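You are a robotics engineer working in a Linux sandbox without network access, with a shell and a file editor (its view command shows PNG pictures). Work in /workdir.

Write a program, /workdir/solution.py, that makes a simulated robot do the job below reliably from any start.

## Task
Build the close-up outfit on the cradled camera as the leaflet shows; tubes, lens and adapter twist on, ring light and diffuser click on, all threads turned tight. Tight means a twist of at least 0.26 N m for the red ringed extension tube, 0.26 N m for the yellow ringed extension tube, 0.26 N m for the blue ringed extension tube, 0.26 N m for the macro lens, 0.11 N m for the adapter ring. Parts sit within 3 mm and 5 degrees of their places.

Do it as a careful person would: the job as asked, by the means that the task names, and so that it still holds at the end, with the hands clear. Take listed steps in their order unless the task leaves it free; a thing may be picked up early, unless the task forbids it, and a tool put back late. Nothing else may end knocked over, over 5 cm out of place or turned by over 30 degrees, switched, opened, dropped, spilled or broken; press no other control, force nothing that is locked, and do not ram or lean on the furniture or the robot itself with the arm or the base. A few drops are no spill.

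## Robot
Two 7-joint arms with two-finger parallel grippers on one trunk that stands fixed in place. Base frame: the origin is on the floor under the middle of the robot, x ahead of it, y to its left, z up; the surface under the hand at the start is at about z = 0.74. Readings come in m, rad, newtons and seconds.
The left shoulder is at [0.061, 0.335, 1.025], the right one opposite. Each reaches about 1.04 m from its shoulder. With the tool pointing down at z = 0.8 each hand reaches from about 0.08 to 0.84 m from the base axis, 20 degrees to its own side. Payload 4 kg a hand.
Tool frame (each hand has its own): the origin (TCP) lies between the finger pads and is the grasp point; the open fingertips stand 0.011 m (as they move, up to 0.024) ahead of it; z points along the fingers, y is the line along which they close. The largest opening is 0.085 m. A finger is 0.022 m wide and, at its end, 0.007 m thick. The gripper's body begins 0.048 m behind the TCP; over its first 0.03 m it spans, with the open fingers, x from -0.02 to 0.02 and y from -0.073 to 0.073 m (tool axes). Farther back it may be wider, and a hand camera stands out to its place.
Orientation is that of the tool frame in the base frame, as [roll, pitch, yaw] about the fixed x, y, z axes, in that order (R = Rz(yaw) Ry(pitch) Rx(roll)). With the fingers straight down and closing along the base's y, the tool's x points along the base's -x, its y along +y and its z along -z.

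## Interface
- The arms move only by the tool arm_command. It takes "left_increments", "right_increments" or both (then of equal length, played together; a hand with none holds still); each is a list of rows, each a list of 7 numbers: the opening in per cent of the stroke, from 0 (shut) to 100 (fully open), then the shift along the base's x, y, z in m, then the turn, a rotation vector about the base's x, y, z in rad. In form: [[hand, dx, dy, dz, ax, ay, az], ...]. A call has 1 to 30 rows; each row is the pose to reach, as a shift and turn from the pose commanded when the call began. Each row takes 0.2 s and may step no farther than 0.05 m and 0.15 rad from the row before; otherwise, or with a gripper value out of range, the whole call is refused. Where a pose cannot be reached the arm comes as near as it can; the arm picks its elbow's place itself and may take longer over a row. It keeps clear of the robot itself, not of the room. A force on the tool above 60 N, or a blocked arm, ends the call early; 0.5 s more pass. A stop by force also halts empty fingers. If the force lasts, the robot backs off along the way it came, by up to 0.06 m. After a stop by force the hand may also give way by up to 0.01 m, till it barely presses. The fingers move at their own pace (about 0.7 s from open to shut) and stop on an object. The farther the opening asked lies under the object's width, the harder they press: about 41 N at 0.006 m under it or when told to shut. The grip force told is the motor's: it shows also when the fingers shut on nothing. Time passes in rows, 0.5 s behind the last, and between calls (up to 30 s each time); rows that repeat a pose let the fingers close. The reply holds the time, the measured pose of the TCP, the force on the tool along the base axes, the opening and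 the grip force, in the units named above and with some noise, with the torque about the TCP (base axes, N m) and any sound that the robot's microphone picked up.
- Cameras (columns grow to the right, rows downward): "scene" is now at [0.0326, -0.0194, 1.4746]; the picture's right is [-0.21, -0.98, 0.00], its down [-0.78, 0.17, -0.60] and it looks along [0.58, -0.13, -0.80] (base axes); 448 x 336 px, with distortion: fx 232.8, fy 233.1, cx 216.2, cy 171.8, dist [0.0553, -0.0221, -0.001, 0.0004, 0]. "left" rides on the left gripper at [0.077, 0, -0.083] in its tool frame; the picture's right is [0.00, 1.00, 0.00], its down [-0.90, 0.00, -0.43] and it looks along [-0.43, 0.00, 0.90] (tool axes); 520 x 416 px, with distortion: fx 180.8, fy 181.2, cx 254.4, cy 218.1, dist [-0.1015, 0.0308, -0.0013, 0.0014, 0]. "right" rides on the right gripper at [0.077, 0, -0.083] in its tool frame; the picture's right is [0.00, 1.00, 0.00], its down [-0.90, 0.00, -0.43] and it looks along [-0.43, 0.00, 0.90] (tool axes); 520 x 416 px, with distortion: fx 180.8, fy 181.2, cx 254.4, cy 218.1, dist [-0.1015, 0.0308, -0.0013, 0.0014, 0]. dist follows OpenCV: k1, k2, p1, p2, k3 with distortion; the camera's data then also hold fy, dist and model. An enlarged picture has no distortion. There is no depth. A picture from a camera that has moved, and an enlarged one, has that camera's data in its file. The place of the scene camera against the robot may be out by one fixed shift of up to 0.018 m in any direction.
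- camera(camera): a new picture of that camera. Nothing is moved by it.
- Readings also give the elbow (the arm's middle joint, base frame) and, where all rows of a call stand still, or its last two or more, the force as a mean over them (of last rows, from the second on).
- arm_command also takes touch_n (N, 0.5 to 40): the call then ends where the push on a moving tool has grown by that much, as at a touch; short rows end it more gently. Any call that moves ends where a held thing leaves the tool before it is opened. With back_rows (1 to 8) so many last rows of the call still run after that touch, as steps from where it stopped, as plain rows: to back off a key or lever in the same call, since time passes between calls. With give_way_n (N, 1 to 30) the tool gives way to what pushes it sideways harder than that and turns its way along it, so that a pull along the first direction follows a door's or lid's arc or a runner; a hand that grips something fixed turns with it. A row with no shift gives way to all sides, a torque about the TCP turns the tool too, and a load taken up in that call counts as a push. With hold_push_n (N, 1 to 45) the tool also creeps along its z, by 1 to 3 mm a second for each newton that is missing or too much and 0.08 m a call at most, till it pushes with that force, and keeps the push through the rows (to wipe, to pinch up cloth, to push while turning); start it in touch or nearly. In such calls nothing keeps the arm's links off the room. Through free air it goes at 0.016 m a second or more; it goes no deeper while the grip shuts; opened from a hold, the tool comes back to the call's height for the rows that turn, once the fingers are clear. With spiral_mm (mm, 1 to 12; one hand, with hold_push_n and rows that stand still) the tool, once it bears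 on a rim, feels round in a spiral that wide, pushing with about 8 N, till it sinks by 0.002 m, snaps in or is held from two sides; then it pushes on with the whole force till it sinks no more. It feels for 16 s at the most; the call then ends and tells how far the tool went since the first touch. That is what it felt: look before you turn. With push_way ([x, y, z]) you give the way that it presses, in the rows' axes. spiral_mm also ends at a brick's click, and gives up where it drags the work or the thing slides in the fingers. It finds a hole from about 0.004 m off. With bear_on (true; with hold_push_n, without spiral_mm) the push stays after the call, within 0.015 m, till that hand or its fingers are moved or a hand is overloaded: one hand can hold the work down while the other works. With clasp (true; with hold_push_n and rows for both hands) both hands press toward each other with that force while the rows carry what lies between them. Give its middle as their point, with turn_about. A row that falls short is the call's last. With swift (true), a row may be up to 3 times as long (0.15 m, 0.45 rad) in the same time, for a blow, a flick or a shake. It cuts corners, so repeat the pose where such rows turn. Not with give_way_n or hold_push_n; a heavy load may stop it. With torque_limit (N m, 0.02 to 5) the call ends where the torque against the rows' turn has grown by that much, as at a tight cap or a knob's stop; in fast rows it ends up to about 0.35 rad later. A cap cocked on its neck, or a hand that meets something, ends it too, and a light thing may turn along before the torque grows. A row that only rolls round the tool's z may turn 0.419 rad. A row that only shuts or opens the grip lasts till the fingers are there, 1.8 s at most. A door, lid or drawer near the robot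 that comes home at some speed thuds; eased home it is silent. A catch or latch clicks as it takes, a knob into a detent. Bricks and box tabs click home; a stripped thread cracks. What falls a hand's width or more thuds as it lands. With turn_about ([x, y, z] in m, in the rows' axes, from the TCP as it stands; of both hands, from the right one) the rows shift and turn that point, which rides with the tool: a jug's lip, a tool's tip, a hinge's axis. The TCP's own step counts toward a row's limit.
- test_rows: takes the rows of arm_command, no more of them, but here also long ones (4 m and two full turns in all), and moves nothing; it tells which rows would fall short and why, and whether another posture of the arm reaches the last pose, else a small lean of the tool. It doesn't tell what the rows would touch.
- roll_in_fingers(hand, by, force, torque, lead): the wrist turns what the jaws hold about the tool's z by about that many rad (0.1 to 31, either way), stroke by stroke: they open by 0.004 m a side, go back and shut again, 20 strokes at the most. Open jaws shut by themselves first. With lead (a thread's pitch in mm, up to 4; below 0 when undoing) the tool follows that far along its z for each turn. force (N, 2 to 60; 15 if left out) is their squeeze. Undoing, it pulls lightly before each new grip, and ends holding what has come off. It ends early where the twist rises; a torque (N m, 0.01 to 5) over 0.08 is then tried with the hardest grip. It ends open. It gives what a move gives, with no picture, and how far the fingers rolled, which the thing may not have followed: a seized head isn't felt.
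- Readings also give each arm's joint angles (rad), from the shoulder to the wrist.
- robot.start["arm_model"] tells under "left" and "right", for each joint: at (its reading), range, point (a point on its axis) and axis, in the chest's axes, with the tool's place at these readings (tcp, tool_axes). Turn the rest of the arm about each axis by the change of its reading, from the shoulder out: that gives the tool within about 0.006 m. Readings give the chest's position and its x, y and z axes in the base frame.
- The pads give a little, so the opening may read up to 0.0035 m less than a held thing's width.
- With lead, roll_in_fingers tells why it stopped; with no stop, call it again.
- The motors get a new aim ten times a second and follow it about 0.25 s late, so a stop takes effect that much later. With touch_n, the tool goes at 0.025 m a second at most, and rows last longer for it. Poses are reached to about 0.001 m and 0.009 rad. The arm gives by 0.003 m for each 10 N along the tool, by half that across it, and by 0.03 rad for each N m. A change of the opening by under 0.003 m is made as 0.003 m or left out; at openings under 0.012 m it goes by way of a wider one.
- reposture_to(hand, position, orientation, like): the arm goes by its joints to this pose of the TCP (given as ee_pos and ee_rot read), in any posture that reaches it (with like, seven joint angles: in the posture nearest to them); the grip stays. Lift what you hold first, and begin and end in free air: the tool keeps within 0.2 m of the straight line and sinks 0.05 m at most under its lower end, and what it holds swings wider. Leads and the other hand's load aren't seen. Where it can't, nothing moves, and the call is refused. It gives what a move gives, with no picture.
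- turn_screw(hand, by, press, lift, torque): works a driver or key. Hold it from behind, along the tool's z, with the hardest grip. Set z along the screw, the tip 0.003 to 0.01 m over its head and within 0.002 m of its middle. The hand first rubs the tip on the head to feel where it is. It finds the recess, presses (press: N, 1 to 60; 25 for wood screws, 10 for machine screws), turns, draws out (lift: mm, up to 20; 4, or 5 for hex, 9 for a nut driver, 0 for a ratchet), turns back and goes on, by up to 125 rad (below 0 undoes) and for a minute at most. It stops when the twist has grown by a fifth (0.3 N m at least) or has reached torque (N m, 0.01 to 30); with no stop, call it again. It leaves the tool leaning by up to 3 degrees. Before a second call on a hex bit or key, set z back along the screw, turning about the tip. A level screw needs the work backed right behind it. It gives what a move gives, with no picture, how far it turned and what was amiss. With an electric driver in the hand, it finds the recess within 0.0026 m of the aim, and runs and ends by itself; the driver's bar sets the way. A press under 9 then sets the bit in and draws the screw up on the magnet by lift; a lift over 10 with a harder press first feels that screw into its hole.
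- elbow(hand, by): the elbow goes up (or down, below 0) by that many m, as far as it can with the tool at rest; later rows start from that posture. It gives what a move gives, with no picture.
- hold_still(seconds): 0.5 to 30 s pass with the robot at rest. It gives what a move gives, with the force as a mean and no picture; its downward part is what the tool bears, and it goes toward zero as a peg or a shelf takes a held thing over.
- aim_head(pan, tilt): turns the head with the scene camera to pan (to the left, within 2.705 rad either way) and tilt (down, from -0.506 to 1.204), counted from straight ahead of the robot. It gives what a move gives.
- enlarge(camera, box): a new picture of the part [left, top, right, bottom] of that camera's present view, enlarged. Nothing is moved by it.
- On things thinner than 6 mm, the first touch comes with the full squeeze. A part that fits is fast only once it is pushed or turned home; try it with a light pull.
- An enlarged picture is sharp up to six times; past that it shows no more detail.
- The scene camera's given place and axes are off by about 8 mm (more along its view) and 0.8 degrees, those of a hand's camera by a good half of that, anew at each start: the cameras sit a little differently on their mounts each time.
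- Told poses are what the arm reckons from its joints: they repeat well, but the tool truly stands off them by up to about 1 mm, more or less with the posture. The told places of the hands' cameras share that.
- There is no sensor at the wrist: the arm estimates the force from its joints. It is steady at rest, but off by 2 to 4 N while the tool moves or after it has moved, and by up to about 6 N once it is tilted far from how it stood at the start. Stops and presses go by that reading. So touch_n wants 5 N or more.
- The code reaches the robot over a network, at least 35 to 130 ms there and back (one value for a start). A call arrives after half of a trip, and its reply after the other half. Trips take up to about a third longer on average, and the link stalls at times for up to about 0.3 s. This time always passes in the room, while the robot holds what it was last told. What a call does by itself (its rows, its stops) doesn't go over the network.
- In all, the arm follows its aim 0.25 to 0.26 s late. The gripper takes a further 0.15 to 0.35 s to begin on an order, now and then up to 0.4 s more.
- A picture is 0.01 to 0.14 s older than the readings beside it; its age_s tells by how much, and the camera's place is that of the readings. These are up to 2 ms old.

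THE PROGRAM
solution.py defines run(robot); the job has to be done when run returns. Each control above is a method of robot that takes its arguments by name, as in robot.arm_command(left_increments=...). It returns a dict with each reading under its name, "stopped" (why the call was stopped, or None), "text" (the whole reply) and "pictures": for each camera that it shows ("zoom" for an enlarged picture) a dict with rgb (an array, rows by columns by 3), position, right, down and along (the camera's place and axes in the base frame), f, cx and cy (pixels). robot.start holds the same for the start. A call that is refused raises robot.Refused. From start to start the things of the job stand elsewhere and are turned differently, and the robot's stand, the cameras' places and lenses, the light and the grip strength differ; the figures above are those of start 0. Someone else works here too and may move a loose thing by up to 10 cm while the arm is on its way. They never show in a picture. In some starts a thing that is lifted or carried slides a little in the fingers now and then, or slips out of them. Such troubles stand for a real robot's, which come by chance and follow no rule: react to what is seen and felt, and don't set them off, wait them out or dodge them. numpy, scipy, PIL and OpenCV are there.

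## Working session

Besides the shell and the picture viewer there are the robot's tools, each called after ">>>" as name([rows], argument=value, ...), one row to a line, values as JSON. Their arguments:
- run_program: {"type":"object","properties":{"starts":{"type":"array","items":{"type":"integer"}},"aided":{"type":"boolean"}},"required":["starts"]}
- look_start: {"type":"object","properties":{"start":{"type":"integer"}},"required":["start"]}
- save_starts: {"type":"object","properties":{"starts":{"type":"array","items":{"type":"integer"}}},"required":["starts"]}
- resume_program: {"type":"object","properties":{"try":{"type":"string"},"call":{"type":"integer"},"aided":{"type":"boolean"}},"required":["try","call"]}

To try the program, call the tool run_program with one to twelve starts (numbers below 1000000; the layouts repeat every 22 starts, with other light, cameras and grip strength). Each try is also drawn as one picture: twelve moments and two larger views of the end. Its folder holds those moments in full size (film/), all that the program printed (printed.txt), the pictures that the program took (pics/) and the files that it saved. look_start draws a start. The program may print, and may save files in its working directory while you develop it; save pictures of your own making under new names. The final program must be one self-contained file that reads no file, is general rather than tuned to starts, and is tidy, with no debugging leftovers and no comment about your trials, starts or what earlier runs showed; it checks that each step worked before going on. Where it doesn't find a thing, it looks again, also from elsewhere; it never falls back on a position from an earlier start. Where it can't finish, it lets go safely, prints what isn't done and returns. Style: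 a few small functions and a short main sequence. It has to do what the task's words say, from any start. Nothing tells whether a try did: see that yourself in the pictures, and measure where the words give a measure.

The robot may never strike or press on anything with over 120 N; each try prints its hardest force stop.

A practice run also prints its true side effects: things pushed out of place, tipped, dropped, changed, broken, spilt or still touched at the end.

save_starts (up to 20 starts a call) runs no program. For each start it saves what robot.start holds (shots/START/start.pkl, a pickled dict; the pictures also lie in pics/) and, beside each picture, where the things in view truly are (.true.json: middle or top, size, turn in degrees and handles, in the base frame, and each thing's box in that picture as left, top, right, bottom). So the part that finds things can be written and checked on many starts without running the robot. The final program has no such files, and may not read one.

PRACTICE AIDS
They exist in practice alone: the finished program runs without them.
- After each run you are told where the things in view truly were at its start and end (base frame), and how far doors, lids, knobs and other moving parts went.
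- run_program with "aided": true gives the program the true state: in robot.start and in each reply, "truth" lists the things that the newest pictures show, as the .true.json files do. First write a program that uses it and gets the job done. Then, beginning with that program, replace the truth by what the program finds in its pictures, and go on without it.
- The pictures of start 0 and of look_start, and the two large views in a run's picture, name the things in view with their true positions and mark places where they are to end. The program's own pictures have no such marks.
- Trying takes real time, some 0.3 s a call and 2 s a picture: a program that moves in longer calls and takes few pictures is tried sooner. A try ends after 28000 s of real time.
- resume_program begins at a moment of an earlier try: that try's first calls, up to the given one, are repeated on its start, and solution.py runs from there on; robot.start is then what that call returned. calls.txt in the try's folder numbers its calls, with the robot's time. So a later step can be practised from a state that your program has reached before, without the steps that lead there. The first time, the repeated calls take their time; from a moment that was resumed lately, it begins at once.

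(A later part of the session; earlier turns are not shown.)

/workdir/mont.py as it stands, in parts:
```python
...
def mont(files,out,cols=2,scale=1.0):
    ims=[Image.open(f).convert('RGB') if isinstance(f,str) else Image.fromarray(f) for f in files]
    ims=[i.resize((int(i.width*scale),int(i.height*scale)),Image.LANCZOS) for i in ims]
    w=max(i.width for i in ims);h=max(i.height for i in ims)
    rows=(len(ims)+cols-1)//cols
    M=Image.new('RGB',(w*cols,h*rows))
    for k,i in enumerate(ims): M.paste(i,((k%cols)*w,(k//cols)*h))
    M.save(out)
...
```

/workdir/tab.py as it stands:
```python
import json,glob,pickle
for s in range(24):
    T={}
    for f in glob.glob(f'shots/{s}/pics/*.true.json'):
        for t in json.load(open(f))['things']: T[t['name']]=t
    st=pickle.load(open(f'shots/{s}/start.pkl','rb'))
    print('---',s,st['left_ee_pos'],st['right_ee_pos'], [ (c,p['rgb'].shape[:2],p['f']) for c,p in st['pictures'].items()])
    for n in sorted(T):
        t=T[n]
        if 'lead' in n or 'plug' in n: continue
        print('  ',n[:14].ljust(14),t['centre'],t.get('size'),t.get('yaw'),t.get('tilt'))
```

```bash
cd /workdir && ls && ls dev runs && cat dev/motion.py && cat dev/collect.py
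```

```text
dev
mont.py
pics
runs
shots
solution.py
start0
tab.py
dev:
base.py
c1.py
c2.py
cal1.npy
collect.py
e1.py
e2.py
e3.py
e4.py
e5.py
e6.py
motion.py
vis0.py

runs:
002_start1
004_start0
005_start1
006_start1
007_start1
008_start1
009_start21
010_start21
011_start21
012_start21
013_start21
014_start0
014_start11
014_start13
014_start15
014_start5
014_start7
import cv2
import numpy as np
from scipy.optimize import least_squares
from scipy.spatial.transform import Rotation as Rot

UP = np.array([0.0, 0.0, 1.0])
DOWN = Rot.from_euler("xyz", [np.pi, 0, np.pi])
STROKE = 0.085
YAWS = np.arange(-4.4, -0.39, 0.2)


class Trouble(Exception):
    pass


def tilt_to(axis):
    """The shortest turn that takes the vertical onto axis."""
    hinge = np.cross(UP, axis)
    return Rot.from_rotvec(hinge / (np.linalg.norm(hinge) + 1e-9) * np.arccos(np.clip(axis[2], -1, 1)))


def heading(yaw, axis=UP, lean=0.0):
    return tilt_to(axis) * Rot.from_rotvec(UP * yaw) * DOWN * Rot.from_rotvec([0, lean, 0])


def split(rot, near=-2.4):
    tilt = tilt_to(-rot.apply(UP))
    yaw = (tilt.inv() * rot * DOWN.inv()).as_rotvec()[2]
    return np.append(tilt.as_rotvec()[:2], near + (yaw - near + np.pi) % (2 * np.pi) - np.pi)


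def join(angles):
    return Rot.from_rotvec(angles * [1, 1, 0]) * Rot.from_rotvec(angles * UP) * DOWN


def tip_ahead(opening):
    return np.sqrt(0.0571 ** 2 - (opening / 2 - 0.0049) ** 2) - 0.032


class Arm:
    def __init__(self, robot, side):
        self.robot, self.side, self.now = robot, side, robot.start
        self.opening = STROKE
        self.shoulder = np.array([0.06, 0.33 if side == "left" else -0.33, 1.025])

    pos = property(lambda self: np.array(self.now[self.side + "_ee_pos"]))
    rot = property(lambda self: Rot.from_euler("xyz", self.now[self.side + "_ee_rot"]))
    width = property(lambda self: self.now[self.side + "_width"])
    angles = property(lambda self: split(self.rot, self.now[self.side + "_joint angles"][6] - 2.4))

    def call(self, control, **arguments):
        self.now = getattr(self.robot, control)(**arguments)
        r, h = self.now, self.side
        extra = [l[:150] for l in r['text'].split('\n') if not l.startswith(('left_', 'right_', 'chest', 'head pan', 't:', 'left joints', 'right joints'))]
        print(f"[{control[:4]} {h[0]}] t={r['t']} p={self.pos} ang={self.angles.round(3)} F={r[h+'_force']} w={self.width} q={r[h+'_joint angles']} {extra}")
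        return self.now

    def follow(self, way, **options):
        """way: rows of x y z tiltx tilty yaw"""
        points = [np.r_[self.pos, self.angles]]
        for goal in way:
            gap = goal - points[-1]
            count = int(max(np.linalg.norm(gap[:3]) / 0.045, np.linalg.norm(gap[3:]) / 0.13)) + 1
            points += list(np.linspace(points[-1], goal, count + 1)[1:])
        for first in range(1, len(points), 30):
            base = points[first - 1]
            rows = [[self.opening / STROKE * 100, *(q[:3] - base[:3]), *(join(q[3:]) * join(base[3:]).inv()).as_rotvec()]
                    for q in points[first:first + 30]]
            self.call("arm_command", **{self.side + "_increments": np.array(rows).tolist()}, **options)

    def to(self, pos, rot, **options):
        self.follow([np.r_[pos, split(rot)]], **options)

    def reaches(self, pos, rot):
        return np.linalg.norm(pos - rot.apply(UP) * 0.31 - self.shoulder, axis=-1) < 0.722

    def zoom(self, point, radius):
        eye = self.pos + self.rot.apply([0.077, 0, -0.083])
        q = np.array([[0, 1, 0], [-0.903, 0, -0.429], [-0.429, 0, 0.903]]) @ self.rot.inv().apply(point - eye)
        middle = np.array([254.4, 218.1]) + 180.8 * q[:2] / q[2]
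        half = np.array([1.25, 1]) * max(35, 180.8 * radius / q[2])
        box = np.clip(np.r_[middle - half, middle + half], 0, [520, 416, 520, 416])
        return self.robot.enlarge(camera=self.side, box=box.tolist())
import pickle
np.set_printoptions(precision=4,suppress=True,linewidth=200)
def truth(r): return {t['name'].split()[0]:t for t in r['truth'] if 'plug' not in t['name'] and 'lead' not in t['name']}
def run(robot):
    LOG=[]; T=truth(robot.start)
    def keep(tag,r):
        T.update(truth(r))
        LOG.append(dict(tag=tag,pic=r['pictures']['zoom'],p=A.pos,R=A.rot.as_matrix(),truth=dict(T)))
    A=Arm(robot,'right'); L=Arm(robot,'left')
    L.to([0.25,0.58,1.05],heading(-1.2))
    A.call('reposture_to',hand='right',position=[0.45,-0.15,1.05],orientation=[np.pi,0,np.pi],like=[-0.15,0.35,-0.8,1.5,0.25,1.4,2.5])
    keep('wide',robot.enlarge(camera='right',box=[0,0,520,416]))
    b=np.array(T['close-up']['centre']) if T['close-up']['centre'][2]<0.8 else np.array(T['cradled']['centre'])+[0.068,0,0]
    b[2]=0.76
    pic=robot.start['pictures']['scene']
    q=np.array([pic['right'],pic['down'],pic['along']])@(b+[0.28,0,0.13]-pic['position'])
    u,v=pic['cx']+pic['f']*q[0]/q[2],pic['cy']+pic['f']*q[1]/q[2]
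    for k,dy in enumerate((0,0.17,-0.17)):
        A.to(b+[-0.2,dy,0.27],heading(-0.0+dy*1.5-0.0,lean=0.3))
        for yy in (0.17,-0.17):
            keep('survey%d'%k,A.zoom(b+[0,yy,0],0.2))
        if k==1: keep('scene',robot.enlarge(camera='scene',box=[float(u-52),float(max(0,v-39)),float(u+52),float(v+39)]))
    m=np.array(T['cradled']['centre'])+[-0.007,-0.004,0.0175]
    out=m-A.shoulder; out[2]=0; out/=np.linalg.norm(out); side=np.cross(UP,out)
    for yaw,tl,d in [(-0.5,0*out,0.05),(-1.2,side*0.45-0.1*out,0.08),(-2.1,-0.45*out,0.12),(-2.9,-side*0.45-0.1*out,0.08),(-3.6,0*out,0.05)]:
        ax=UP+tl; ax/=np.linalg.norm(ax)
        A.to(m+ax*d,heading(yaw,ax)); keep('mount',A.zoom(m,0.045))
    for n in ['red','yellow','blue','diffuser','adapter','ring','macro']:
        for yaw in (-2.6,-1.0):
            t=T[n]; c=np.array(t['centre']); top=c+[0,0,t['size'][2]/2]
            out=c-A.shoulder; out[2]=0; out/=np.linalg.norm(out)
            for lean in np.arange(0,1,0.05):
                ax=UP*np.cos(lean)-out*np.sin(lean); p=top+ax*0.08; R=heading(yaw,ax)
                if A.reaches(p,R): break
            if yaw==-1.0 and lean>0.3: continue
            p[2]=max(p[2],0.85)
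            A.to(p,R); keep(n,A.zoom(top,t['size'][0]/2+0.025))
    pickle.dump(LOG,open('log.pkl','wb'))
```

```bash
cd /workdir && cat dev/vis0.py dev/c1.py && cat mont.py && for s in 0 5; do echo == $s; head -c 3000 runs/014_start$s/printed.txt; done
```

```text
import numpy as np, cv2, pickle
from scipy.spatial.transform import Rotation as Rot
from scipy.optimize import least_squares
np.set_printoptions(precision=4,suppress=True,linewidth=160)
def cam(pic,cal):
    A=np.array([pic['right'],pic['down'],pic['along']]).T
    A=Rot.from_matrix(A).as_matrix()
    return np.array(pic['position'])+A@cal[:3], A@Rot.from_rotvec(cal[3:6]).as_matrix()
def proj(pic,cal,P):
    c,A=cam(pic,cal); q=(P-c)@A
    return q[...,:2]/q[...,2:]*pic['f']+[pic['cx'],pic['cy']]
def circ(c,n,r,z,N=120):
    n=np.array(n)/np.linalg.norm(n); u=np.cross([0,1,0],n);u/=np.linalg.norm(u);v=np.cross(n,u)
    a=np.arange(N)*2*np.pi/N
    return c+n*z+r*(np.cos(a)[:,None]*u+np.sin(a)[:,None]*v)
def edges(pic,cal,c,n,r,z,rng,pol):
    g=cv2.GaussianBlur(pic['rgb'].astype(np.float32).mean(2),(0,0),0.8)
    p=proj(pic,cal,circ(c,n,r,z)); t=np.roll(p,-1,0)-np.roll(p,1,0); t/=np.linalg.norm(t,axis=1)[:,None]
    nn=np.c_[t[:,1],-t[:,0]]; nn*=np.sign(((p-p.mean(0))*nn).sum(1))[:,None]
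    s=np.arange(-rng,rng+.01,0.5)
    Q=(p[:,None]+s[None,:,None]*nn[:,None]).astype(np.float32)
    pr=cv2.remap(g,Q[...,0],Q[...,1],cv2.INTER_LINEAR,borderMode=cv2.BORDER_REPLICATE)
    d=np.gradient(pr,axis=1); d=d*pol if pol else abs(d)
    k=d[:,1:-1].argmax(1)+1; i=np.arange(len(p))
    a,b,cc=d[i,k-1],d[i,k],d[i,k+1]
    off=s[k]+0.5*np.clip(0.5*(a-cc)/np.minimum(a-2*b+cc,-1e-6),-1,1)
    return p+off[:,None]*nn,nn,b>3
def draw(pic,cal,c,n,circles):
    im=pic['rgb'].copy()
    for r,z in circles:
        for p in proj(pic,cal,circ(c,n,r,z,60)): cv2.circle(im,(int(round(p[0])),int(round(p[1]))),1,(255,0,255),-1)
    return im
from vis0 import *
import sys; sys.path.insert(0,'..')
from mont import mont
L=pickle.load(open('../runs/006_start1/log.pkl','rb'))[:13]
n=[0,0,1]
# initial centre per picture by brute force
x=np.r_[np.zeros(6),0.547,-0.07,0.796,0.019,0.0265]
obs=[]
for l in L:
    pic=l['pic']; g=cv2.GaussianBlur(pic['rgb'].astype(np.float32).mean(2),(0,0),1.5)
    best=None
    for dx in np.arange(-.015,.015,.001):
        for dy in np.arange(-.015,.015,.001):
            c=x[6:9]+[dx,dy,0]
            def val(r):
                p=proj(pic,x[:6],circ(c,n,r,0,40)).astype(np.float32); return cv2.remap(g,p[None,:,0],p[None,:,1],1).mean()
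            sc=2*val(.0228)+val(.021)+val(.025)-2*val(.0175)-2*val(.029)
            if best is None or sc>best[0]: best=(sc,c)
    obs.append([edges(pic,x[:6],best[1],n,r,0,12,pol) for r,pol in((x[9],1),(x[10],-1))])
def res(x):
    out=[]
    for l,o in zip(L,obs):
        c,A=cam(l['pic'],x[:6])
        for (e,nn,ok),r in zip(o,x[9:11]):
            d=np.c_[(e[ok]-[l['pic']['cx'],l['pic']['cy']])/l['pic']['f'],np.ones(ok.sum())]@A.T
            P=c+d*((x[8]-c[2])/d[:,2:]); out.append((np.linalg.norm(P[:,:2]-x[6:8],axis=1)-r)*1000)
    return out
for it,rng in enumerate([6,4,3,3]):
    x=least_squares(lambda x:np.concatenate(res(x)),x,loss='cauchy',f_scale=0.3,x_scale=0.001).x
    print(x*1000,np.median(abs(np.concatenate(res(x)))))
    obs=[[edges(l['pic'],x[:6],x[6:9],n,r,0,rng,pol) for r,pol in((x[9],1),(x[10],-1))] for l in L]
print([round(float(np.median(abs(r))),2) for r in res(x)])
np.save('cal1.npy',x)
import sys
from PIL import Image
def mont(files,out,cols=2,scale=1.0):
    ims=[Image.open(f).convert('RGB') if isinstance(f,str) else Image.fromarray(f) for f in files]
    ims=[i.resize((int(i.width*scale),int(i.height*scale)),Image.LANCZOS) for i in ims]
    w=max(i.width for i in ims);h=max(i.height for i in ims)
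    rows=(len(ims)+cols-1)//cols
    M=Image.new('RGB',(w*cols,h*rows))
    for k,i in enumerate(ims): M.paste(i,((k%cols)*w,(k//cols)*h))
    M.save(out)
if __name__=='__main__':
    mont(sys.argv[4:],sys.argv[1],int(sys.argv[2]),float(sys.argv[3]))
== 0
[arm_ l] t=3.5 p=[0.2979 0.4652 1.0485] ang=[ 0.003 -0.    -0.904] F=[-0.9, -0.5, 0.0] w=0.0852 q=[-1.292, 1.127, -2.347, 1.901, 0.815, 2.051, 3.061] ['left hand out of reach, approached as far as the arm can: row 10 (row 10: joint 6, 7 at its end (1 is at the shoulder); short by 0.04 m and 0.105 rad)']
[repo r] t=5.2 p=[ 0.4496 -0.15    1.0495] ang=[-0.002  0.    -0.001] F=[1.1, -1.9, -1.6] w=0.0852 q=[-0.101, 0.398, -0.789, 1.473, 0.284, 1.391, 2.442] []
[arm_ r] t=6.4 p=[ 0.4154 -0.1146  1.0305] ang=[0.003 0.299 0.001] F=[1.5, -1.8, -0.5] w=0.0852 q=[0.005, 0.585, -0.784, 1.321, 0.199, 1.611, 2.384] []
[arm_ r] t=7.9 p=[0.4147 0.055  1.0294] ang=[-0.079  0.294  0.252] F=[0.8, -2.0, 0.7] w=0.0852 q=[0.485, 0.857, -0.761, 0.808, 0.337, 1.848, 2.349] []
[arm_ r] t=11.1 p=[ 0.4159 -0.2848  1.0305] ang=[ 0.076  0.283 -0.254] F=[-0.4, -1.0, -0.5] w=0.0852 q=[-0.447, 0.445, -0.747, 1.508, 0.147, 1.553, 2.58] []
[arm_ r] t=14.2 p=[ 0.5393 -0.1194  0.8428] ang=[ 0.003  0.004 -0.494] F=[-0.1, 0.7, -1.6] w=0.0852 q=[0.127, 0.773, -0.487, 1.499, 0.401, 0.972, 1.92] []
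[arm_ r] t=16.2 p=[ 0.522  -0.0932  0.8646] ang=[-0.349 -0.259 -1.207] F=[1.2, 0.2, -0.9] w=0.0852 q=[0.682, 0.705, -0.068, 1.557, 0.572, 1.007, 0.855] []
[arm_ r] t=19.4 p=[ 0.4929 -0.138   0.8985] ang=[ 0.173 -0.379 -2.098] F=[1.0, 1.6, -0.8] w=0.0852 q=[0.297, 0.354, -0.141, 2.08, 0.157, 0.295, 0.482] []
[arm_ r] t=21.7 p=[ 0.5469 -0.1517  0.8642] ang=[ 0.424  0.081 -2.903] F=[-0.8, 0.3, -0.7] w=0.0852 q=[-0.065, 0.724, -0.269, 1.553, -0.319, 0.927, 0.297] []
[arm_ r] t=23.9 p=[ 0.5401 -0.1192  0.8424] ang=[-0.002 -0.001 -3.594] F=[0.7, -1.3, -1.2] w=0.0852 q=[0.524, 0.714, 0.183, 1.518, -0.147, 0.923, -0.747] []
[arm_ r] t=26.2 p=[0.4793 0.1133 0.8652] ang=[-0.003  0.003 -2.599] F=[0.4, -0.7, -1.4] w=0.0852 q=[0.784, 0.873, -0.061, 1.096, 0.051, 1.18, -0.3] []
[arm_ r] t=30.2 p=[0.4806 0.1135 0.8661] ang=[-0.002 -0.001 -1.004] F=[0.3, -0.2, -1.3] w=0.0852 q=[0.623, 0.913, -0.429, 1.087, 0.361, 1.211, 1.11] []
[arm_ r] t=33.5 p=[0.6182 0.0333 0.8524] ang=[-0.001 -0.    -2.605] F=[-1.1, -0.5, -1.5] w=0.0852 q=[0.55, 1.038, -0.079, 0.784, 0.07, 1.323, -0.068] []
[arm_ r] t=36.8 p=[0.6172 0.0337 0.8516] ang=[ 0.001 -0.001 -0.997] F=[1.0, -0.1, -1.0] w=0.0852 q=[0.454, 1.063, -0.379, 0.787, 0.339, 1.335, 1.419] []
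[arm_ r] t=40.1 p=[ 0.6349 -0.0535  0.8507] ang=[ 0.007 -0.001 -2.601] F=[1.7, 1.2, -0.4] w=0.0852 q=[0.417, 0.951, -0.065, 0.977, 0.051, 1.211, 0.07] []
[arm_ r] t=43.3 p=[ 0.6336 -0.0546  0.8501] ang=[-0.002 -0.008 -0.999] F=[0.8, 0.1, -0.3] w=0.0852 q=[0.286, 0.984, -0.407, 0.981, 0.363, 1.234, 1.499] []
[arm_ r] t=46.5 p=[ 0.7274 -0.1795  0.8506] ang=[ 0.002 -0.001 -2.604] F=[-1.3, -1.1, -1.4] w=0.0852 q=[0.194, 1.101, -0.087, 0.651, 0.077, 1.391, 0.29] []
[arm_ r] t=49.8 p=[ 0.7261 -0.1799  0.8484] ang=[ 0.001 -0.001 -0.995] F=[-0.4, -0.3, -0.6] w=0.0852 q=[0.124, 1.121, -0.349, 0.658, 0.316, 1.396, 1.81] []
[arm_ r] t=53.2 p=[ 0.6458 -0.1403  0.8512] ang=[ 0.002 -0.002 -2.603]== 5
[arm_ l] t=3.2 p=[0.319  0.4627 1.0417] ang=[-0.004 -0.01  -0.908] F=[0.9, -0.4, -0.4] w=0.0853 q=[-1.241, 1.152, -2.32, 1.883, 0.866, 2.047, 3.061] ['left hand out of reach, approached as far as the arm can: row 10 (row 10: joint 6, 7 at its end (1 is at the shoulder); short by 0.007 m and 0.017 rad']
[repo r] t=18.6 p=[ 0.4498 -0.1495  1.0498] ang=[0.    0.    0.001] F=[0.5, -0.7, -0.1] w=0.0853 q=[-0.093, 0.393, -0.771, 1.473, 0.276, 1.386, 2.45] []
[arm_ r] t=19.9 p=[ 0.4652 -0.1654  1.0305] ang=[0.003 0.3   0.   ] F=[1.6, -1.3, 1.7] w=0.0853 q=[-0.063, 0.639, -0.733, 1.211, 0.239, 1.681, 2.524] []
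[arm_ r] t=21.4 p=[0.4653 0.0045 1.0296] ang=[-0.082  0.292  0.253] F=[1.6, -1.6, 0.7] w=0.0853 q=[0.394, 0.871, -0.724, 0.761, 0.354, 1.892, 2.489] []
[arm_ r] t=23.9 p=[ 0.4642 -0.3346  1.0299] ang=[ 0.081  0.286 -0.249] F=[0.5, 0.7, 0.5] w=0.0853 q=[-0.463, 0.553, -0.691, 1.335, 0.208, 1.637, 2.681] []
[arm_ r] t=26.0 p=[ 0.591  -0.1694  0.8418] ang=[-0.006  0.003 -0.508] F=[-0.1, -1.2, 0.7] w=0.0853 q=[0.033, 0.836, -0.489, 1.37, 0.422, 1.044, 2.033] []
[arm_ r] t=28.1 p=[ 0.5728 -0.1391  0.8646] ang=[-0.378 -0.217 -1.199] F=[1.3, 0.9, 1.2] w=0.0853 q=[0.543, 0.757, -0.089, 1.449, 0.579, 1.056, 1.012] []
[arm_ r] t=30.6 p=[ 0.5431 -0.183   0.9006] ang=[ 0.129 -0.408 -2.102] F=[0.0, 2.0, 0.7] w=0.0853 q=[0.175, 0.405, -0.148, 1.991, 0.176, 0.326, 0.586] []
[arm_ r] t=32.9 p=[ 0.5928 -0.2028  0.8638] ang=[ 0.432  0.04  -2.891] F=[-0.4, -0.2, 0.8] w=0.0853 q=[-0.161, 0.784, -0.271, 1.429, -0.291, 0.991, 0.379] []
[arm_ r] t=35.1 p=[ 0.5902 -0.1692  0.8423] ang=[-0.003 -0.003 -3.605] F=[0.6, -1.8, 0.8] w=0.0853 q=[0.393, 0.77, 0.176, 1.398, -0.143, 0.984, -0.648] []
[arm_ r] t=37.4 p=[ 0.55   -0.0027  0.8675] ang=[-0.     0.003 -2.597] F=[-0.4, -0.1, 0.7] w=0.0853 q=[0.548, 0.82, -0.075, 1.197, 0.059, 1.129, -0.08] []
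[arm_ r] t=40.7 p=[ 0.5515 -0.0027  0.8694] ang=[ 0.006 -0.005 -0.997] F=[0.9, 0.5, -0.3] w=0.0853 q=[0.363, 0.864, -0.463, 1.194, 0.377, 1.161, 1.314] []
[arm_ r] t=44.2 p=[ 0.7908 -0.1143  0.8505] ang=[ 0.062 -0.19  -2.601] F=[0.0, 0.7, 0.8] w=0.0853 q=[0.257, 1.176, -0.117, 0.508, 0.108, 1.26, 0.225] []
[arm_ r] t=47.5 p=[ 0.7911 -0.1157  0.8496] ang=[ 0.059 -0.19  -1.004] F=[0.9, 0.1, 0.9] w=0.0853 q=[0.216, 1.192, -0.316, 0.497, 0.307, 1.276, 1.77] []
[arm_ r] t=50.7 p=[ 0.785  -0.3583  0.8508] ang=[-0.    -0.047 -2.596] F=[0.7, -0.4, -0.3] w=0.0853 q=[-0.058, 1.234, -0.108, 0.358, 0.101, 1.506, 0.567] []
[arm_ r] t=54.0 p=[ 0.7845 -0.3591  0.85  ] ang=[-0.001 -0.05  -1.001] F=[0.3, 0.2, 0.3] w=0.0853 q=[-0.084, 1.232, -0.258, 0.379, 0.244, 1.492, 2.129] []
[arm_ r] t=57.2 p=[ 0.7728 -0.2304  0.8508] ang=[ 0.006 -0.049 -2.599] F=[1.1, -0.6, 0.5] w=0.0853 q=[0.126, 1.194, -0.063, 0.442, 0.061, 1.457, 0.389] []
[arm_ r] t=60.5 p=[ 0.7734 -0.231   0.8494] ang=[ 0.005 -0.046 -1.005] F=[-0.1, 0.2, 0.2] w=0.0853 q=[0.093, 1.21, -0.244, 0.429, 0.234, 1.468, 1.943] []
[arm_ r] t=63.8 p=[ 0.6947 -0.1897  0.85  ] ang=[ 0.001  0.    -2.601]
```

```bash
cd /workdir && grep -c "out of reach" runs/014_*/printed.txt; python3 - <<'E'
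import pickle,sys
from mont import mont
L=pickle.load(open('runs/014_start0/log.pkl','rb'))
print([(l['tag'],l['pic']['rgb'].shape[:2],round(l['pic']['f'])) for l in L])
mont([l['pic']['rgb'] for l in L[:8]],'pics/a.png',3,0.9)
ims=[]
for s in (0,5,7,11,13,15):
    L=pickle.load(open(f'runs/014_start{s}/log.pkl','rb'))
    ims+=[l['pic']['rgb'] for l in L if l['tag']=='scene']
mont(ims,'pics/b.png',3,1)
E
python3 tab.py | head -60
```

```text
runs/014_start0/printed.txt:1
runs/014_start11/printed.txt:1
runs/014_start13/printed.txt:2
runs/014_start15/printed.txt:1
runs/014_start5/printed.txt:1
runs/014_start7/printed.txt:1
[('wide', (417, 520), 167), ('survey0', (417, 520), 387), ('survey0', (417, 520), 383), ('survey1', (417, 520), 382), ('survey1', (417, 520), 374), ('scene', (333, 448), 1009), ('survey2', (417, 520), 377), ('survey2', (417, 520), 385), ('mount', (417, 520), 695), ('mount', (417, 520), 813), ('mount', (417, 520), 976), ('mount', (417, 520), 820), ('mount', (417, 520), 692), ('red', (417, 520), 682), ('red', (417, 520), 687), ('yellow', (417, 520), 684), ('yellow', (417, 520), 682), ('blue', (417, 520), 704), ('blue', (417, 520), 699), ('diffuser', (417, 520), 518), ('diffuser', (417, 520), 511), ('adapter', (417, 520), 691), ('adapter', (417, 520), 685), ('ring', (417, 520), 546), ('ring', (417, 520), 554), ('macro', (417, 520), 683), ('macro', (417, 520), 686)]
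--- 0 [0.4447, 0.1161, 1.0439] [0.4926, -0.2298, 1.0362] [('scene', (336, 448), 232.8), ('right', (416, 520), 180.8), ('left', (416, 520), 180.8)]
   adapter ring   [0.645, -0.14, 0.758] [0.058, 0.055, 0.02] -90.0 0
   blue ringed ex [0.634, -0.054, 0.757] [0.057, 0.054, 0.018] -79.0 0
   close-up work  [0.615, -0.115, 0.755] [0.42, 0.33, 0.03] -90.0 0
   cradled camera [0.547, -0.115, 0.774] [0.108, 0.074, 0.044] -90.0 0
   diffuser ring  [0.727, -0.18, 0.756] [0.094, 0.094, 0.017] -90.0 0
   macro lens     [0.452, 0.019, 0.778] [0.057, 0.057, 0.06] -100.0 0
   red ringed ext [0.48, 0.113, 0.765] [0.057, 0.054, 0.041] 39.0 14
   ring light     [0.664, -0.334, 0.755] [0.086, 0.086, 0.017] 107.0 9
   yellow ringed  [0.618, 0.034, 0.76] [0.057, 0.054, 0.025] -62.0 0
--- 1 [0.4281, 0.1672, 1.0717] [0.496, -0.2227, 1.0204] [('scene', (336, 448), 208.6), ('right', (416, 520), 180.8), ('left', (416, 520), 180.8)]
   adapter ring   [0.645, -0.09, 0.758] [0.058, 0.055, 0.02] -90.0 0
   blue ringed ex [0.705, 0.008, 0.757] [0.057, 0.054, 0.018] -153.0 0
   close-up work  [0.615, -0.065, 0.755] [0.42, 0.33, 0.03] -90.0 0
   cradled camera [0.547, -0.065, 0.774] [0.108, 0.074, 0.044] -90.0 0
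   diffuser ring  [0.727, -0.13, 0.756] [0.094, 0.094, 0.017] -90.0 0
   macro lens     [0.503, -0.165, 0.778] [0.057, 0.057, 0.06] 86.0 0
   red ringed ext [0.487, 0.086, 0.768] [0.057, 0.054, 0.041] -69.0 0
   ring light     [0.641, -0.25, 0.756] [0.086, 0.086, 0.017] -23.0 0
   yellow ringed  [0.629, 0.095, 0.76] [0.057, 0.054, 0.025] 28.0 0
--- 2 [0.4801, 0.2547, 1.0031] [0.4261, -0.1736, 1.0814] [('scene', (336, 448), 228.4), ('right', (416, 520), 180.8), ('left', (416, 520), 180.8)]
   adapter ring   [0.758, 0.059, 0.758] [0.058, 0.055, 0.02] 83.0 0
   blue ringed ex [0.602, 0.189, 0.757] [0.057, 0.054, 0.018] -177.0 0
   close-up work  [0.615, -0.015, 0.755] [0.42, 0.33, 0.03] -90.0 0
   cradled camera [0.547, -0.015, 0.774] [0.108, 0.074, 0.044] -90.0 0
   diffuser ring  [0.727, -0.08, 0.756] [0.094, 0.094, 0.017] -90.0 0
   macro lens     [0.514, -0.274, 0.77] [0.057, 0.057, 0.06] -52.0 0
   red ringed ext [0.508, 0.153, 0.768] [0.057, 0.054, 0.041] -32.0 0
   ring light     [0.695, -0.213, 0.756] [0.086, 0.086, 0.017] -117.0 0
   yellow ringed  [0.663, 0.116, 0.76] [0.057, 0.054, 0.025] -4.0 0
--- 3 [0.444, 0.1192, 1.0933] [0.4488, -0.3073, 1.0926] [('scene', (336, 448), 187.5), ('right', (416, 520), 180.8), ('left', (416, 520), 180.8)]
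   adapter ring   [0.634, -0.113, 0.758] [0.058, 0.055, 0.02] -25.0 0
   blue ringed ex [0.756, 0.021, 0.757] [0.057, 0.054, 0.018] 169.0 0
   close-up work  [0.615, -0.165, 0.755] [0.42, 0.33, 0.03] -90.0 0
   cradled camera [0.547, -0.165, 0.774] [0.108, 0.074, 0.044] -90.0 0
   diffuser ring  [0.727, -0.23, 0.756] [0.094, 0.094, 0.017] -90.0 0
   macro lens     [0.551, -0.432, 0.77] [0.057, 0.057, 0.06] 171.0 0
   red ringed ext [0.575, 0.019, 0.768] [0.057, 0.054, 0.041] 151.0 0
   ring light     [0.669, -0.385, 0.755] [0.086, 0.086, 0.017] 36.0 9
   yellow ringed  [0.75, -0.072, 0.76] [0.057, 0.054, 0.025] 44.0 0
--- 4 [0.5113, 0.1842, 1.007] [0.5073, -0.1953, 1.0352] [('scene', (336, 448), 201.7), ('right', (416, 520), 180.8), ('left', (416, 520), 180.8)]
   adapter ring   [0.645, -0.09, 0.758] [0.058, 0.055, 0.02] -90.0 0
   blue ringed ex [0.701, 0.001, 0.757] [0.057, 0.054, 0.018] 156.0 0
   close-up work  [0.615, -0.065, 0.755] [0.42, 0.33, 0.03] -90.0 0
   cradled camera [0.547, -0.065, 0.774] [0.108, 0.074, 0.044] -90.0 0
   diffuser ring  [0.727, -0.13, 0.756] [0.094, 0.094, 0.017] -90.0 0
   macro lens     [0.54, -0.263, 0.778] [0.057, 0.057, 0.06] -17.0 0
   red ringed ext [0.454, 0.143, 0.766] [0.057, 0.054, 0.041] -133.0 19
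   ring light     [0.64, -0.217, 0.756] [0.086, 0.086, 0.017] -90.0 0
   yellow ringed  [0.758, -0.234, 0.76] [0.057, 0.054, 0.025] 2.0 0
--- 5 [0.5341, 0.0983, 1.0175] [0.4862, -0.3965, 1.0368] [('scene', (336, 448), 193.9), ('right', (416, 520), 180.8), ('left', (416, 520), 180.8)]
   adapter ring   [0.695, -0.19, 0.758] [0.058, 0.055, 0.02] -90.0 0
   blue ringed ex [0.789, -0.359, 0.757] [0.057, 0.054, 0.018] -116.0 0
   close-up work  [0.665, -0.165, 0.755] [0.42, 0.33, 0.03] -90.0 0
   cradled camera [0.597, -0.165, 0.774] [0.108, 0.074, 0.044] -90.0 0
   diffuser ring  [0.777, -0.23, 0.756] [0.094, 0.094, 0.017] -90.0 0
   macro lens     [0.527, -0.353, 0.778] [0.057, 0.057, 0.06] -101.0 0
   red ringed ext [0.551, -0.003, 0.768] [0.057, 0.054, 0.041] 35.0 0
   ring light     [0.685, -0.364, 0.756] [0.086, 0.086, 0.017] 79.0 0
   yellow ringed  [0.806, -0.11, 0.76] [0.057, 0.054, 0.025] -102.0 0Traceback (most recent call last):
  File "/workdir/tab.py", line 11, in <module>
    print('  ',n[:14].ljust(14),t['centre'],t.get('size'),t.get('yaw'),t.get('tilt'))
    ~~~~~^^^^^^^^^^^^^^^^^^^^^^^^^^^^^^^^^^^^^^^^^^^^^^^^^^^^^^^^^^^^^^^^^^^^^^^^^^^^
BrokenPipeError: [Errno 32] Broken pipe
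```

View /workdir/pics/a.png

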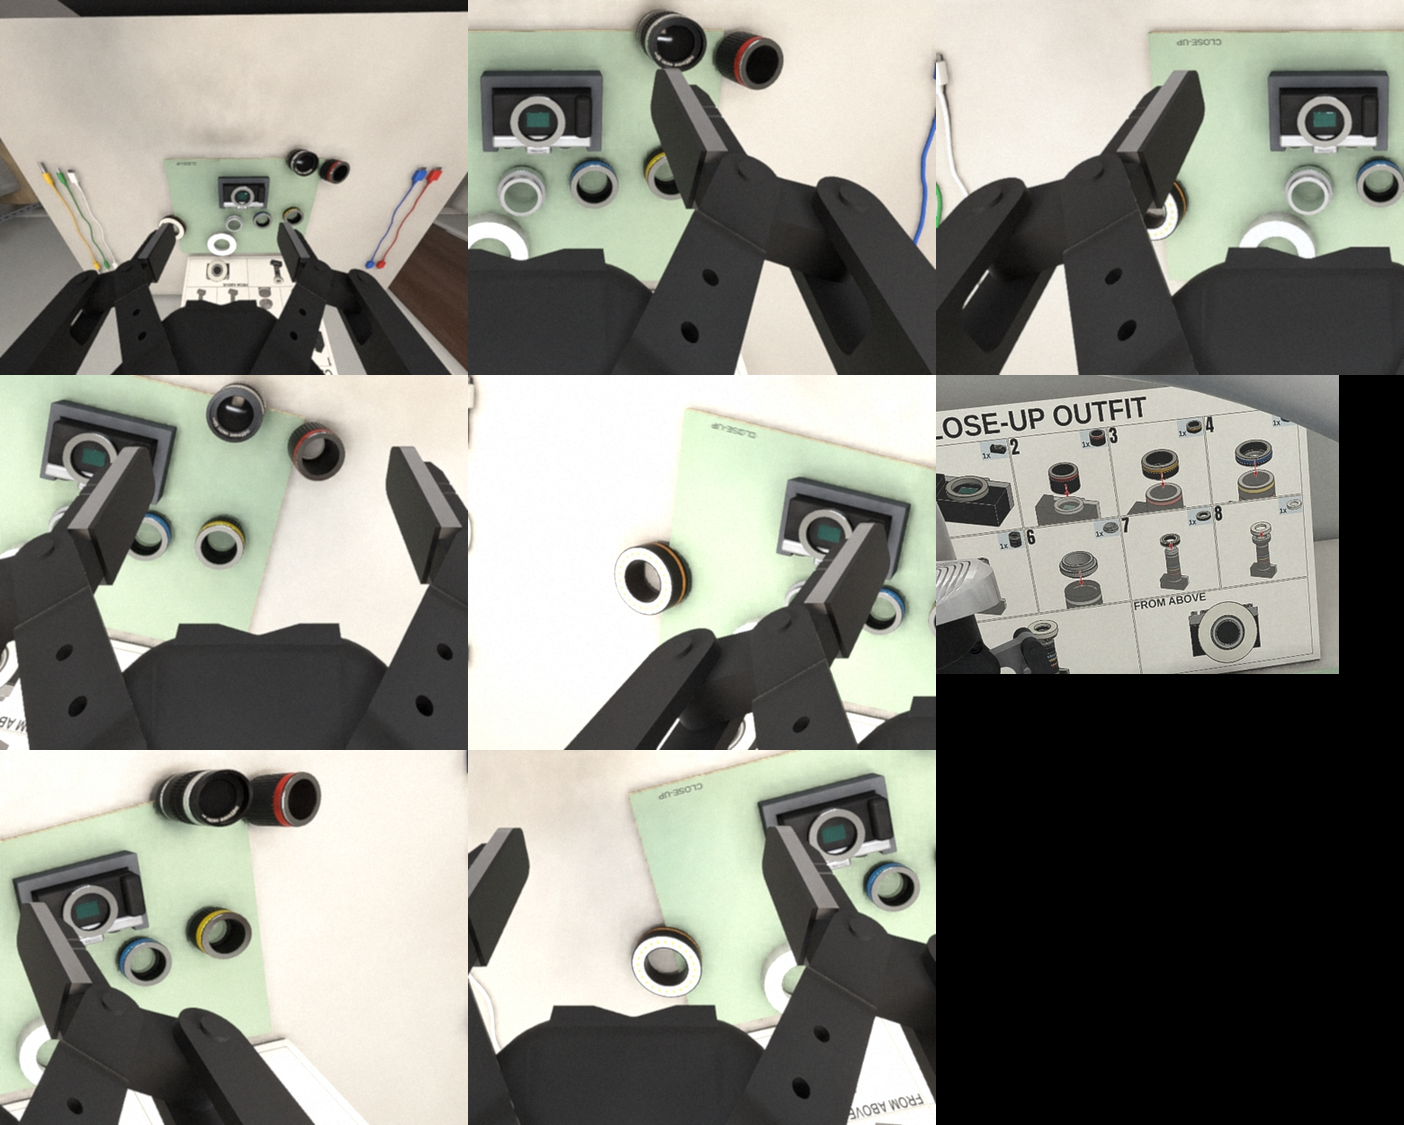

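View /workdir/pics/b.png

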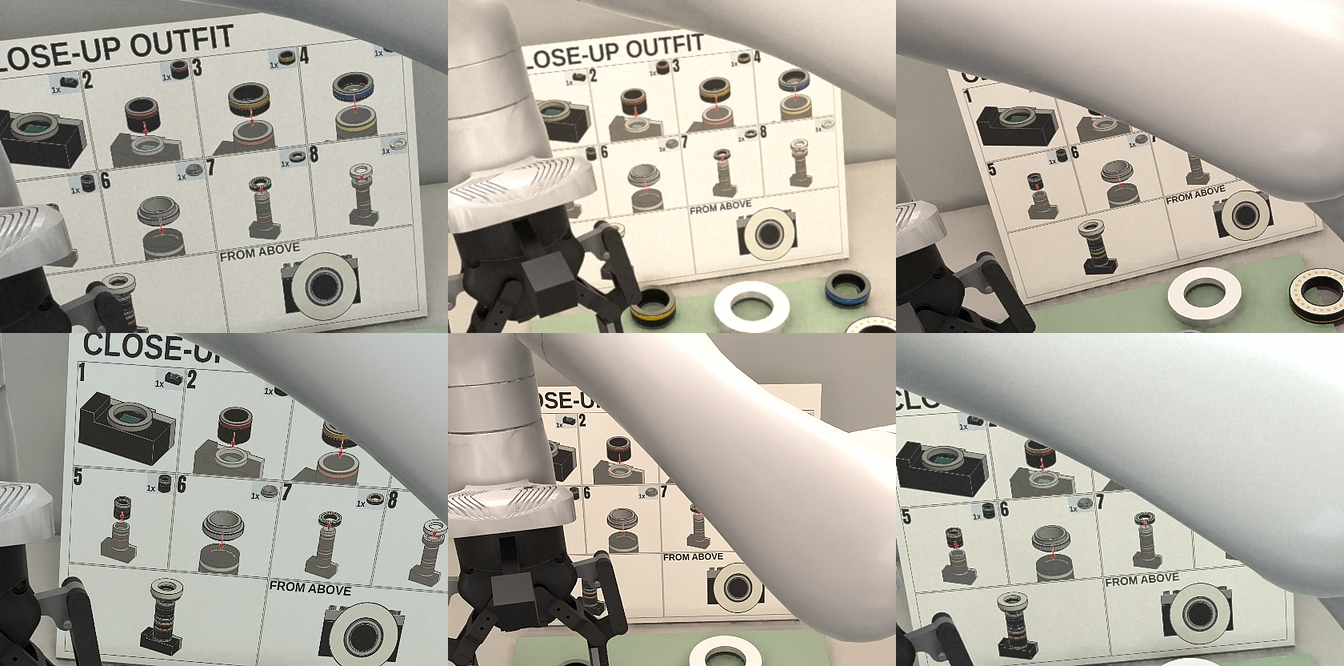

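```bash
cd /workdir && python3 - <<'E'
import pickle,sys
from mont import mont
L=pickle.load(open('runs/014_start0/log.pkl','rb'))
mont([l['pic']['rgb'] for l in L[8:14]+L[15:27:2]],'pics/a.png',4,0.9)
L=pickle.load(open('runs/014_start13/log.pkl','rb'))
mont([l['pic']['rgb'] for l in L[13:]],'pics/b.png',4,0.8)
print([l['tag'] for l in L]); print(L[-1]['truth'])
E
```

```text
['wide', 'survey0', 'survey0', 'survey1', 'survey1', 'scene', 'survey2', 'survey2', 'mount', 'mount', 'mount', 'mount', 'mount', 'red', 'red', 'yellow', 'blue', 'blue', 'diffuser', 'diffuser', 'adapter', 'adapter', 'ring', 'ring', 'macro', 'macro']
{'red': {'name': 'red ringed extension tube', 'centre': [0.629, 0.127, 0.768], 'size': [0.057, 0.054, 0.041], 'yaw': -110.0, 'tilt': 0, 'foot_top_z': [0.748, 0.789]}, 'yellow': {'name': 'yellow ringed extension tube', 'centre': [0.721, 0.207, 0.758], 'size': [0.057, 0.054, 0.025], 'yaw': 81.0, 'tilt': 16, 'foot_top_z': [0.737, 0.778]}, 'blue': {'name': 'blue ringed extension tube', 'centre': [0.737, 0.109, 0.757], 'size': [0.057, 0.054, 0.018], 'yaw': -160.0, 'tilt': 0, 'foot_top_z': [0.748, 0.766]}, 'macro': {'name': 'macro lens', 'centre': [0.508, -0.155, 0.778], 'size': [0.057, 0.057, 0.06], 'yaw': -62.0, 'tilt': 0, 'foot_top_z': [0.748, 0.808]}, 'adapter': {'name': 'adapter ring', 'centre': [0.696, 0.022, 0.758], 'size': [0.058, 0.055, 0.02], 'yaw': -76.0, 'tilt': 0, 'foot_top_z': [0.748, 0.768]}, 'ring': {'name': 'ring light', 'centre': [0.686, -0.232, 0.755], 'size': [0.086, 0.086, 0.017], 'yaw': 95.0, 'tilt': 9, 'foot_top_z': [0.739, 0.771]}, 'diffuser': {'name': 'diffuser ring', 'centre': [0.755, -0.084, 0.756], 'size': [0.094, 0.094, 0.017], 'yaw': 10.0, 'tilt': 0, 'foot_top_z': [0.748, 0.765]}, 'cradled': {'name': 'cradled camera body', 'centre':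 [0.597, -0.015, 0.774], 'size': [0.108, 0.074, 0.044], 'yaw': -90.0, 'tilt': 0, 'foot_top_z': [0.752, 0.796]}, 'close-up': {'name': 'close-up work board', 'centre': [0.665, -0.015, 0.755], 'size': [0.42, 0.33, 0.03], 'yaw': -90.0, 'tilt': 0, 'foot_top_z': [0.74, 0.77]}}
```

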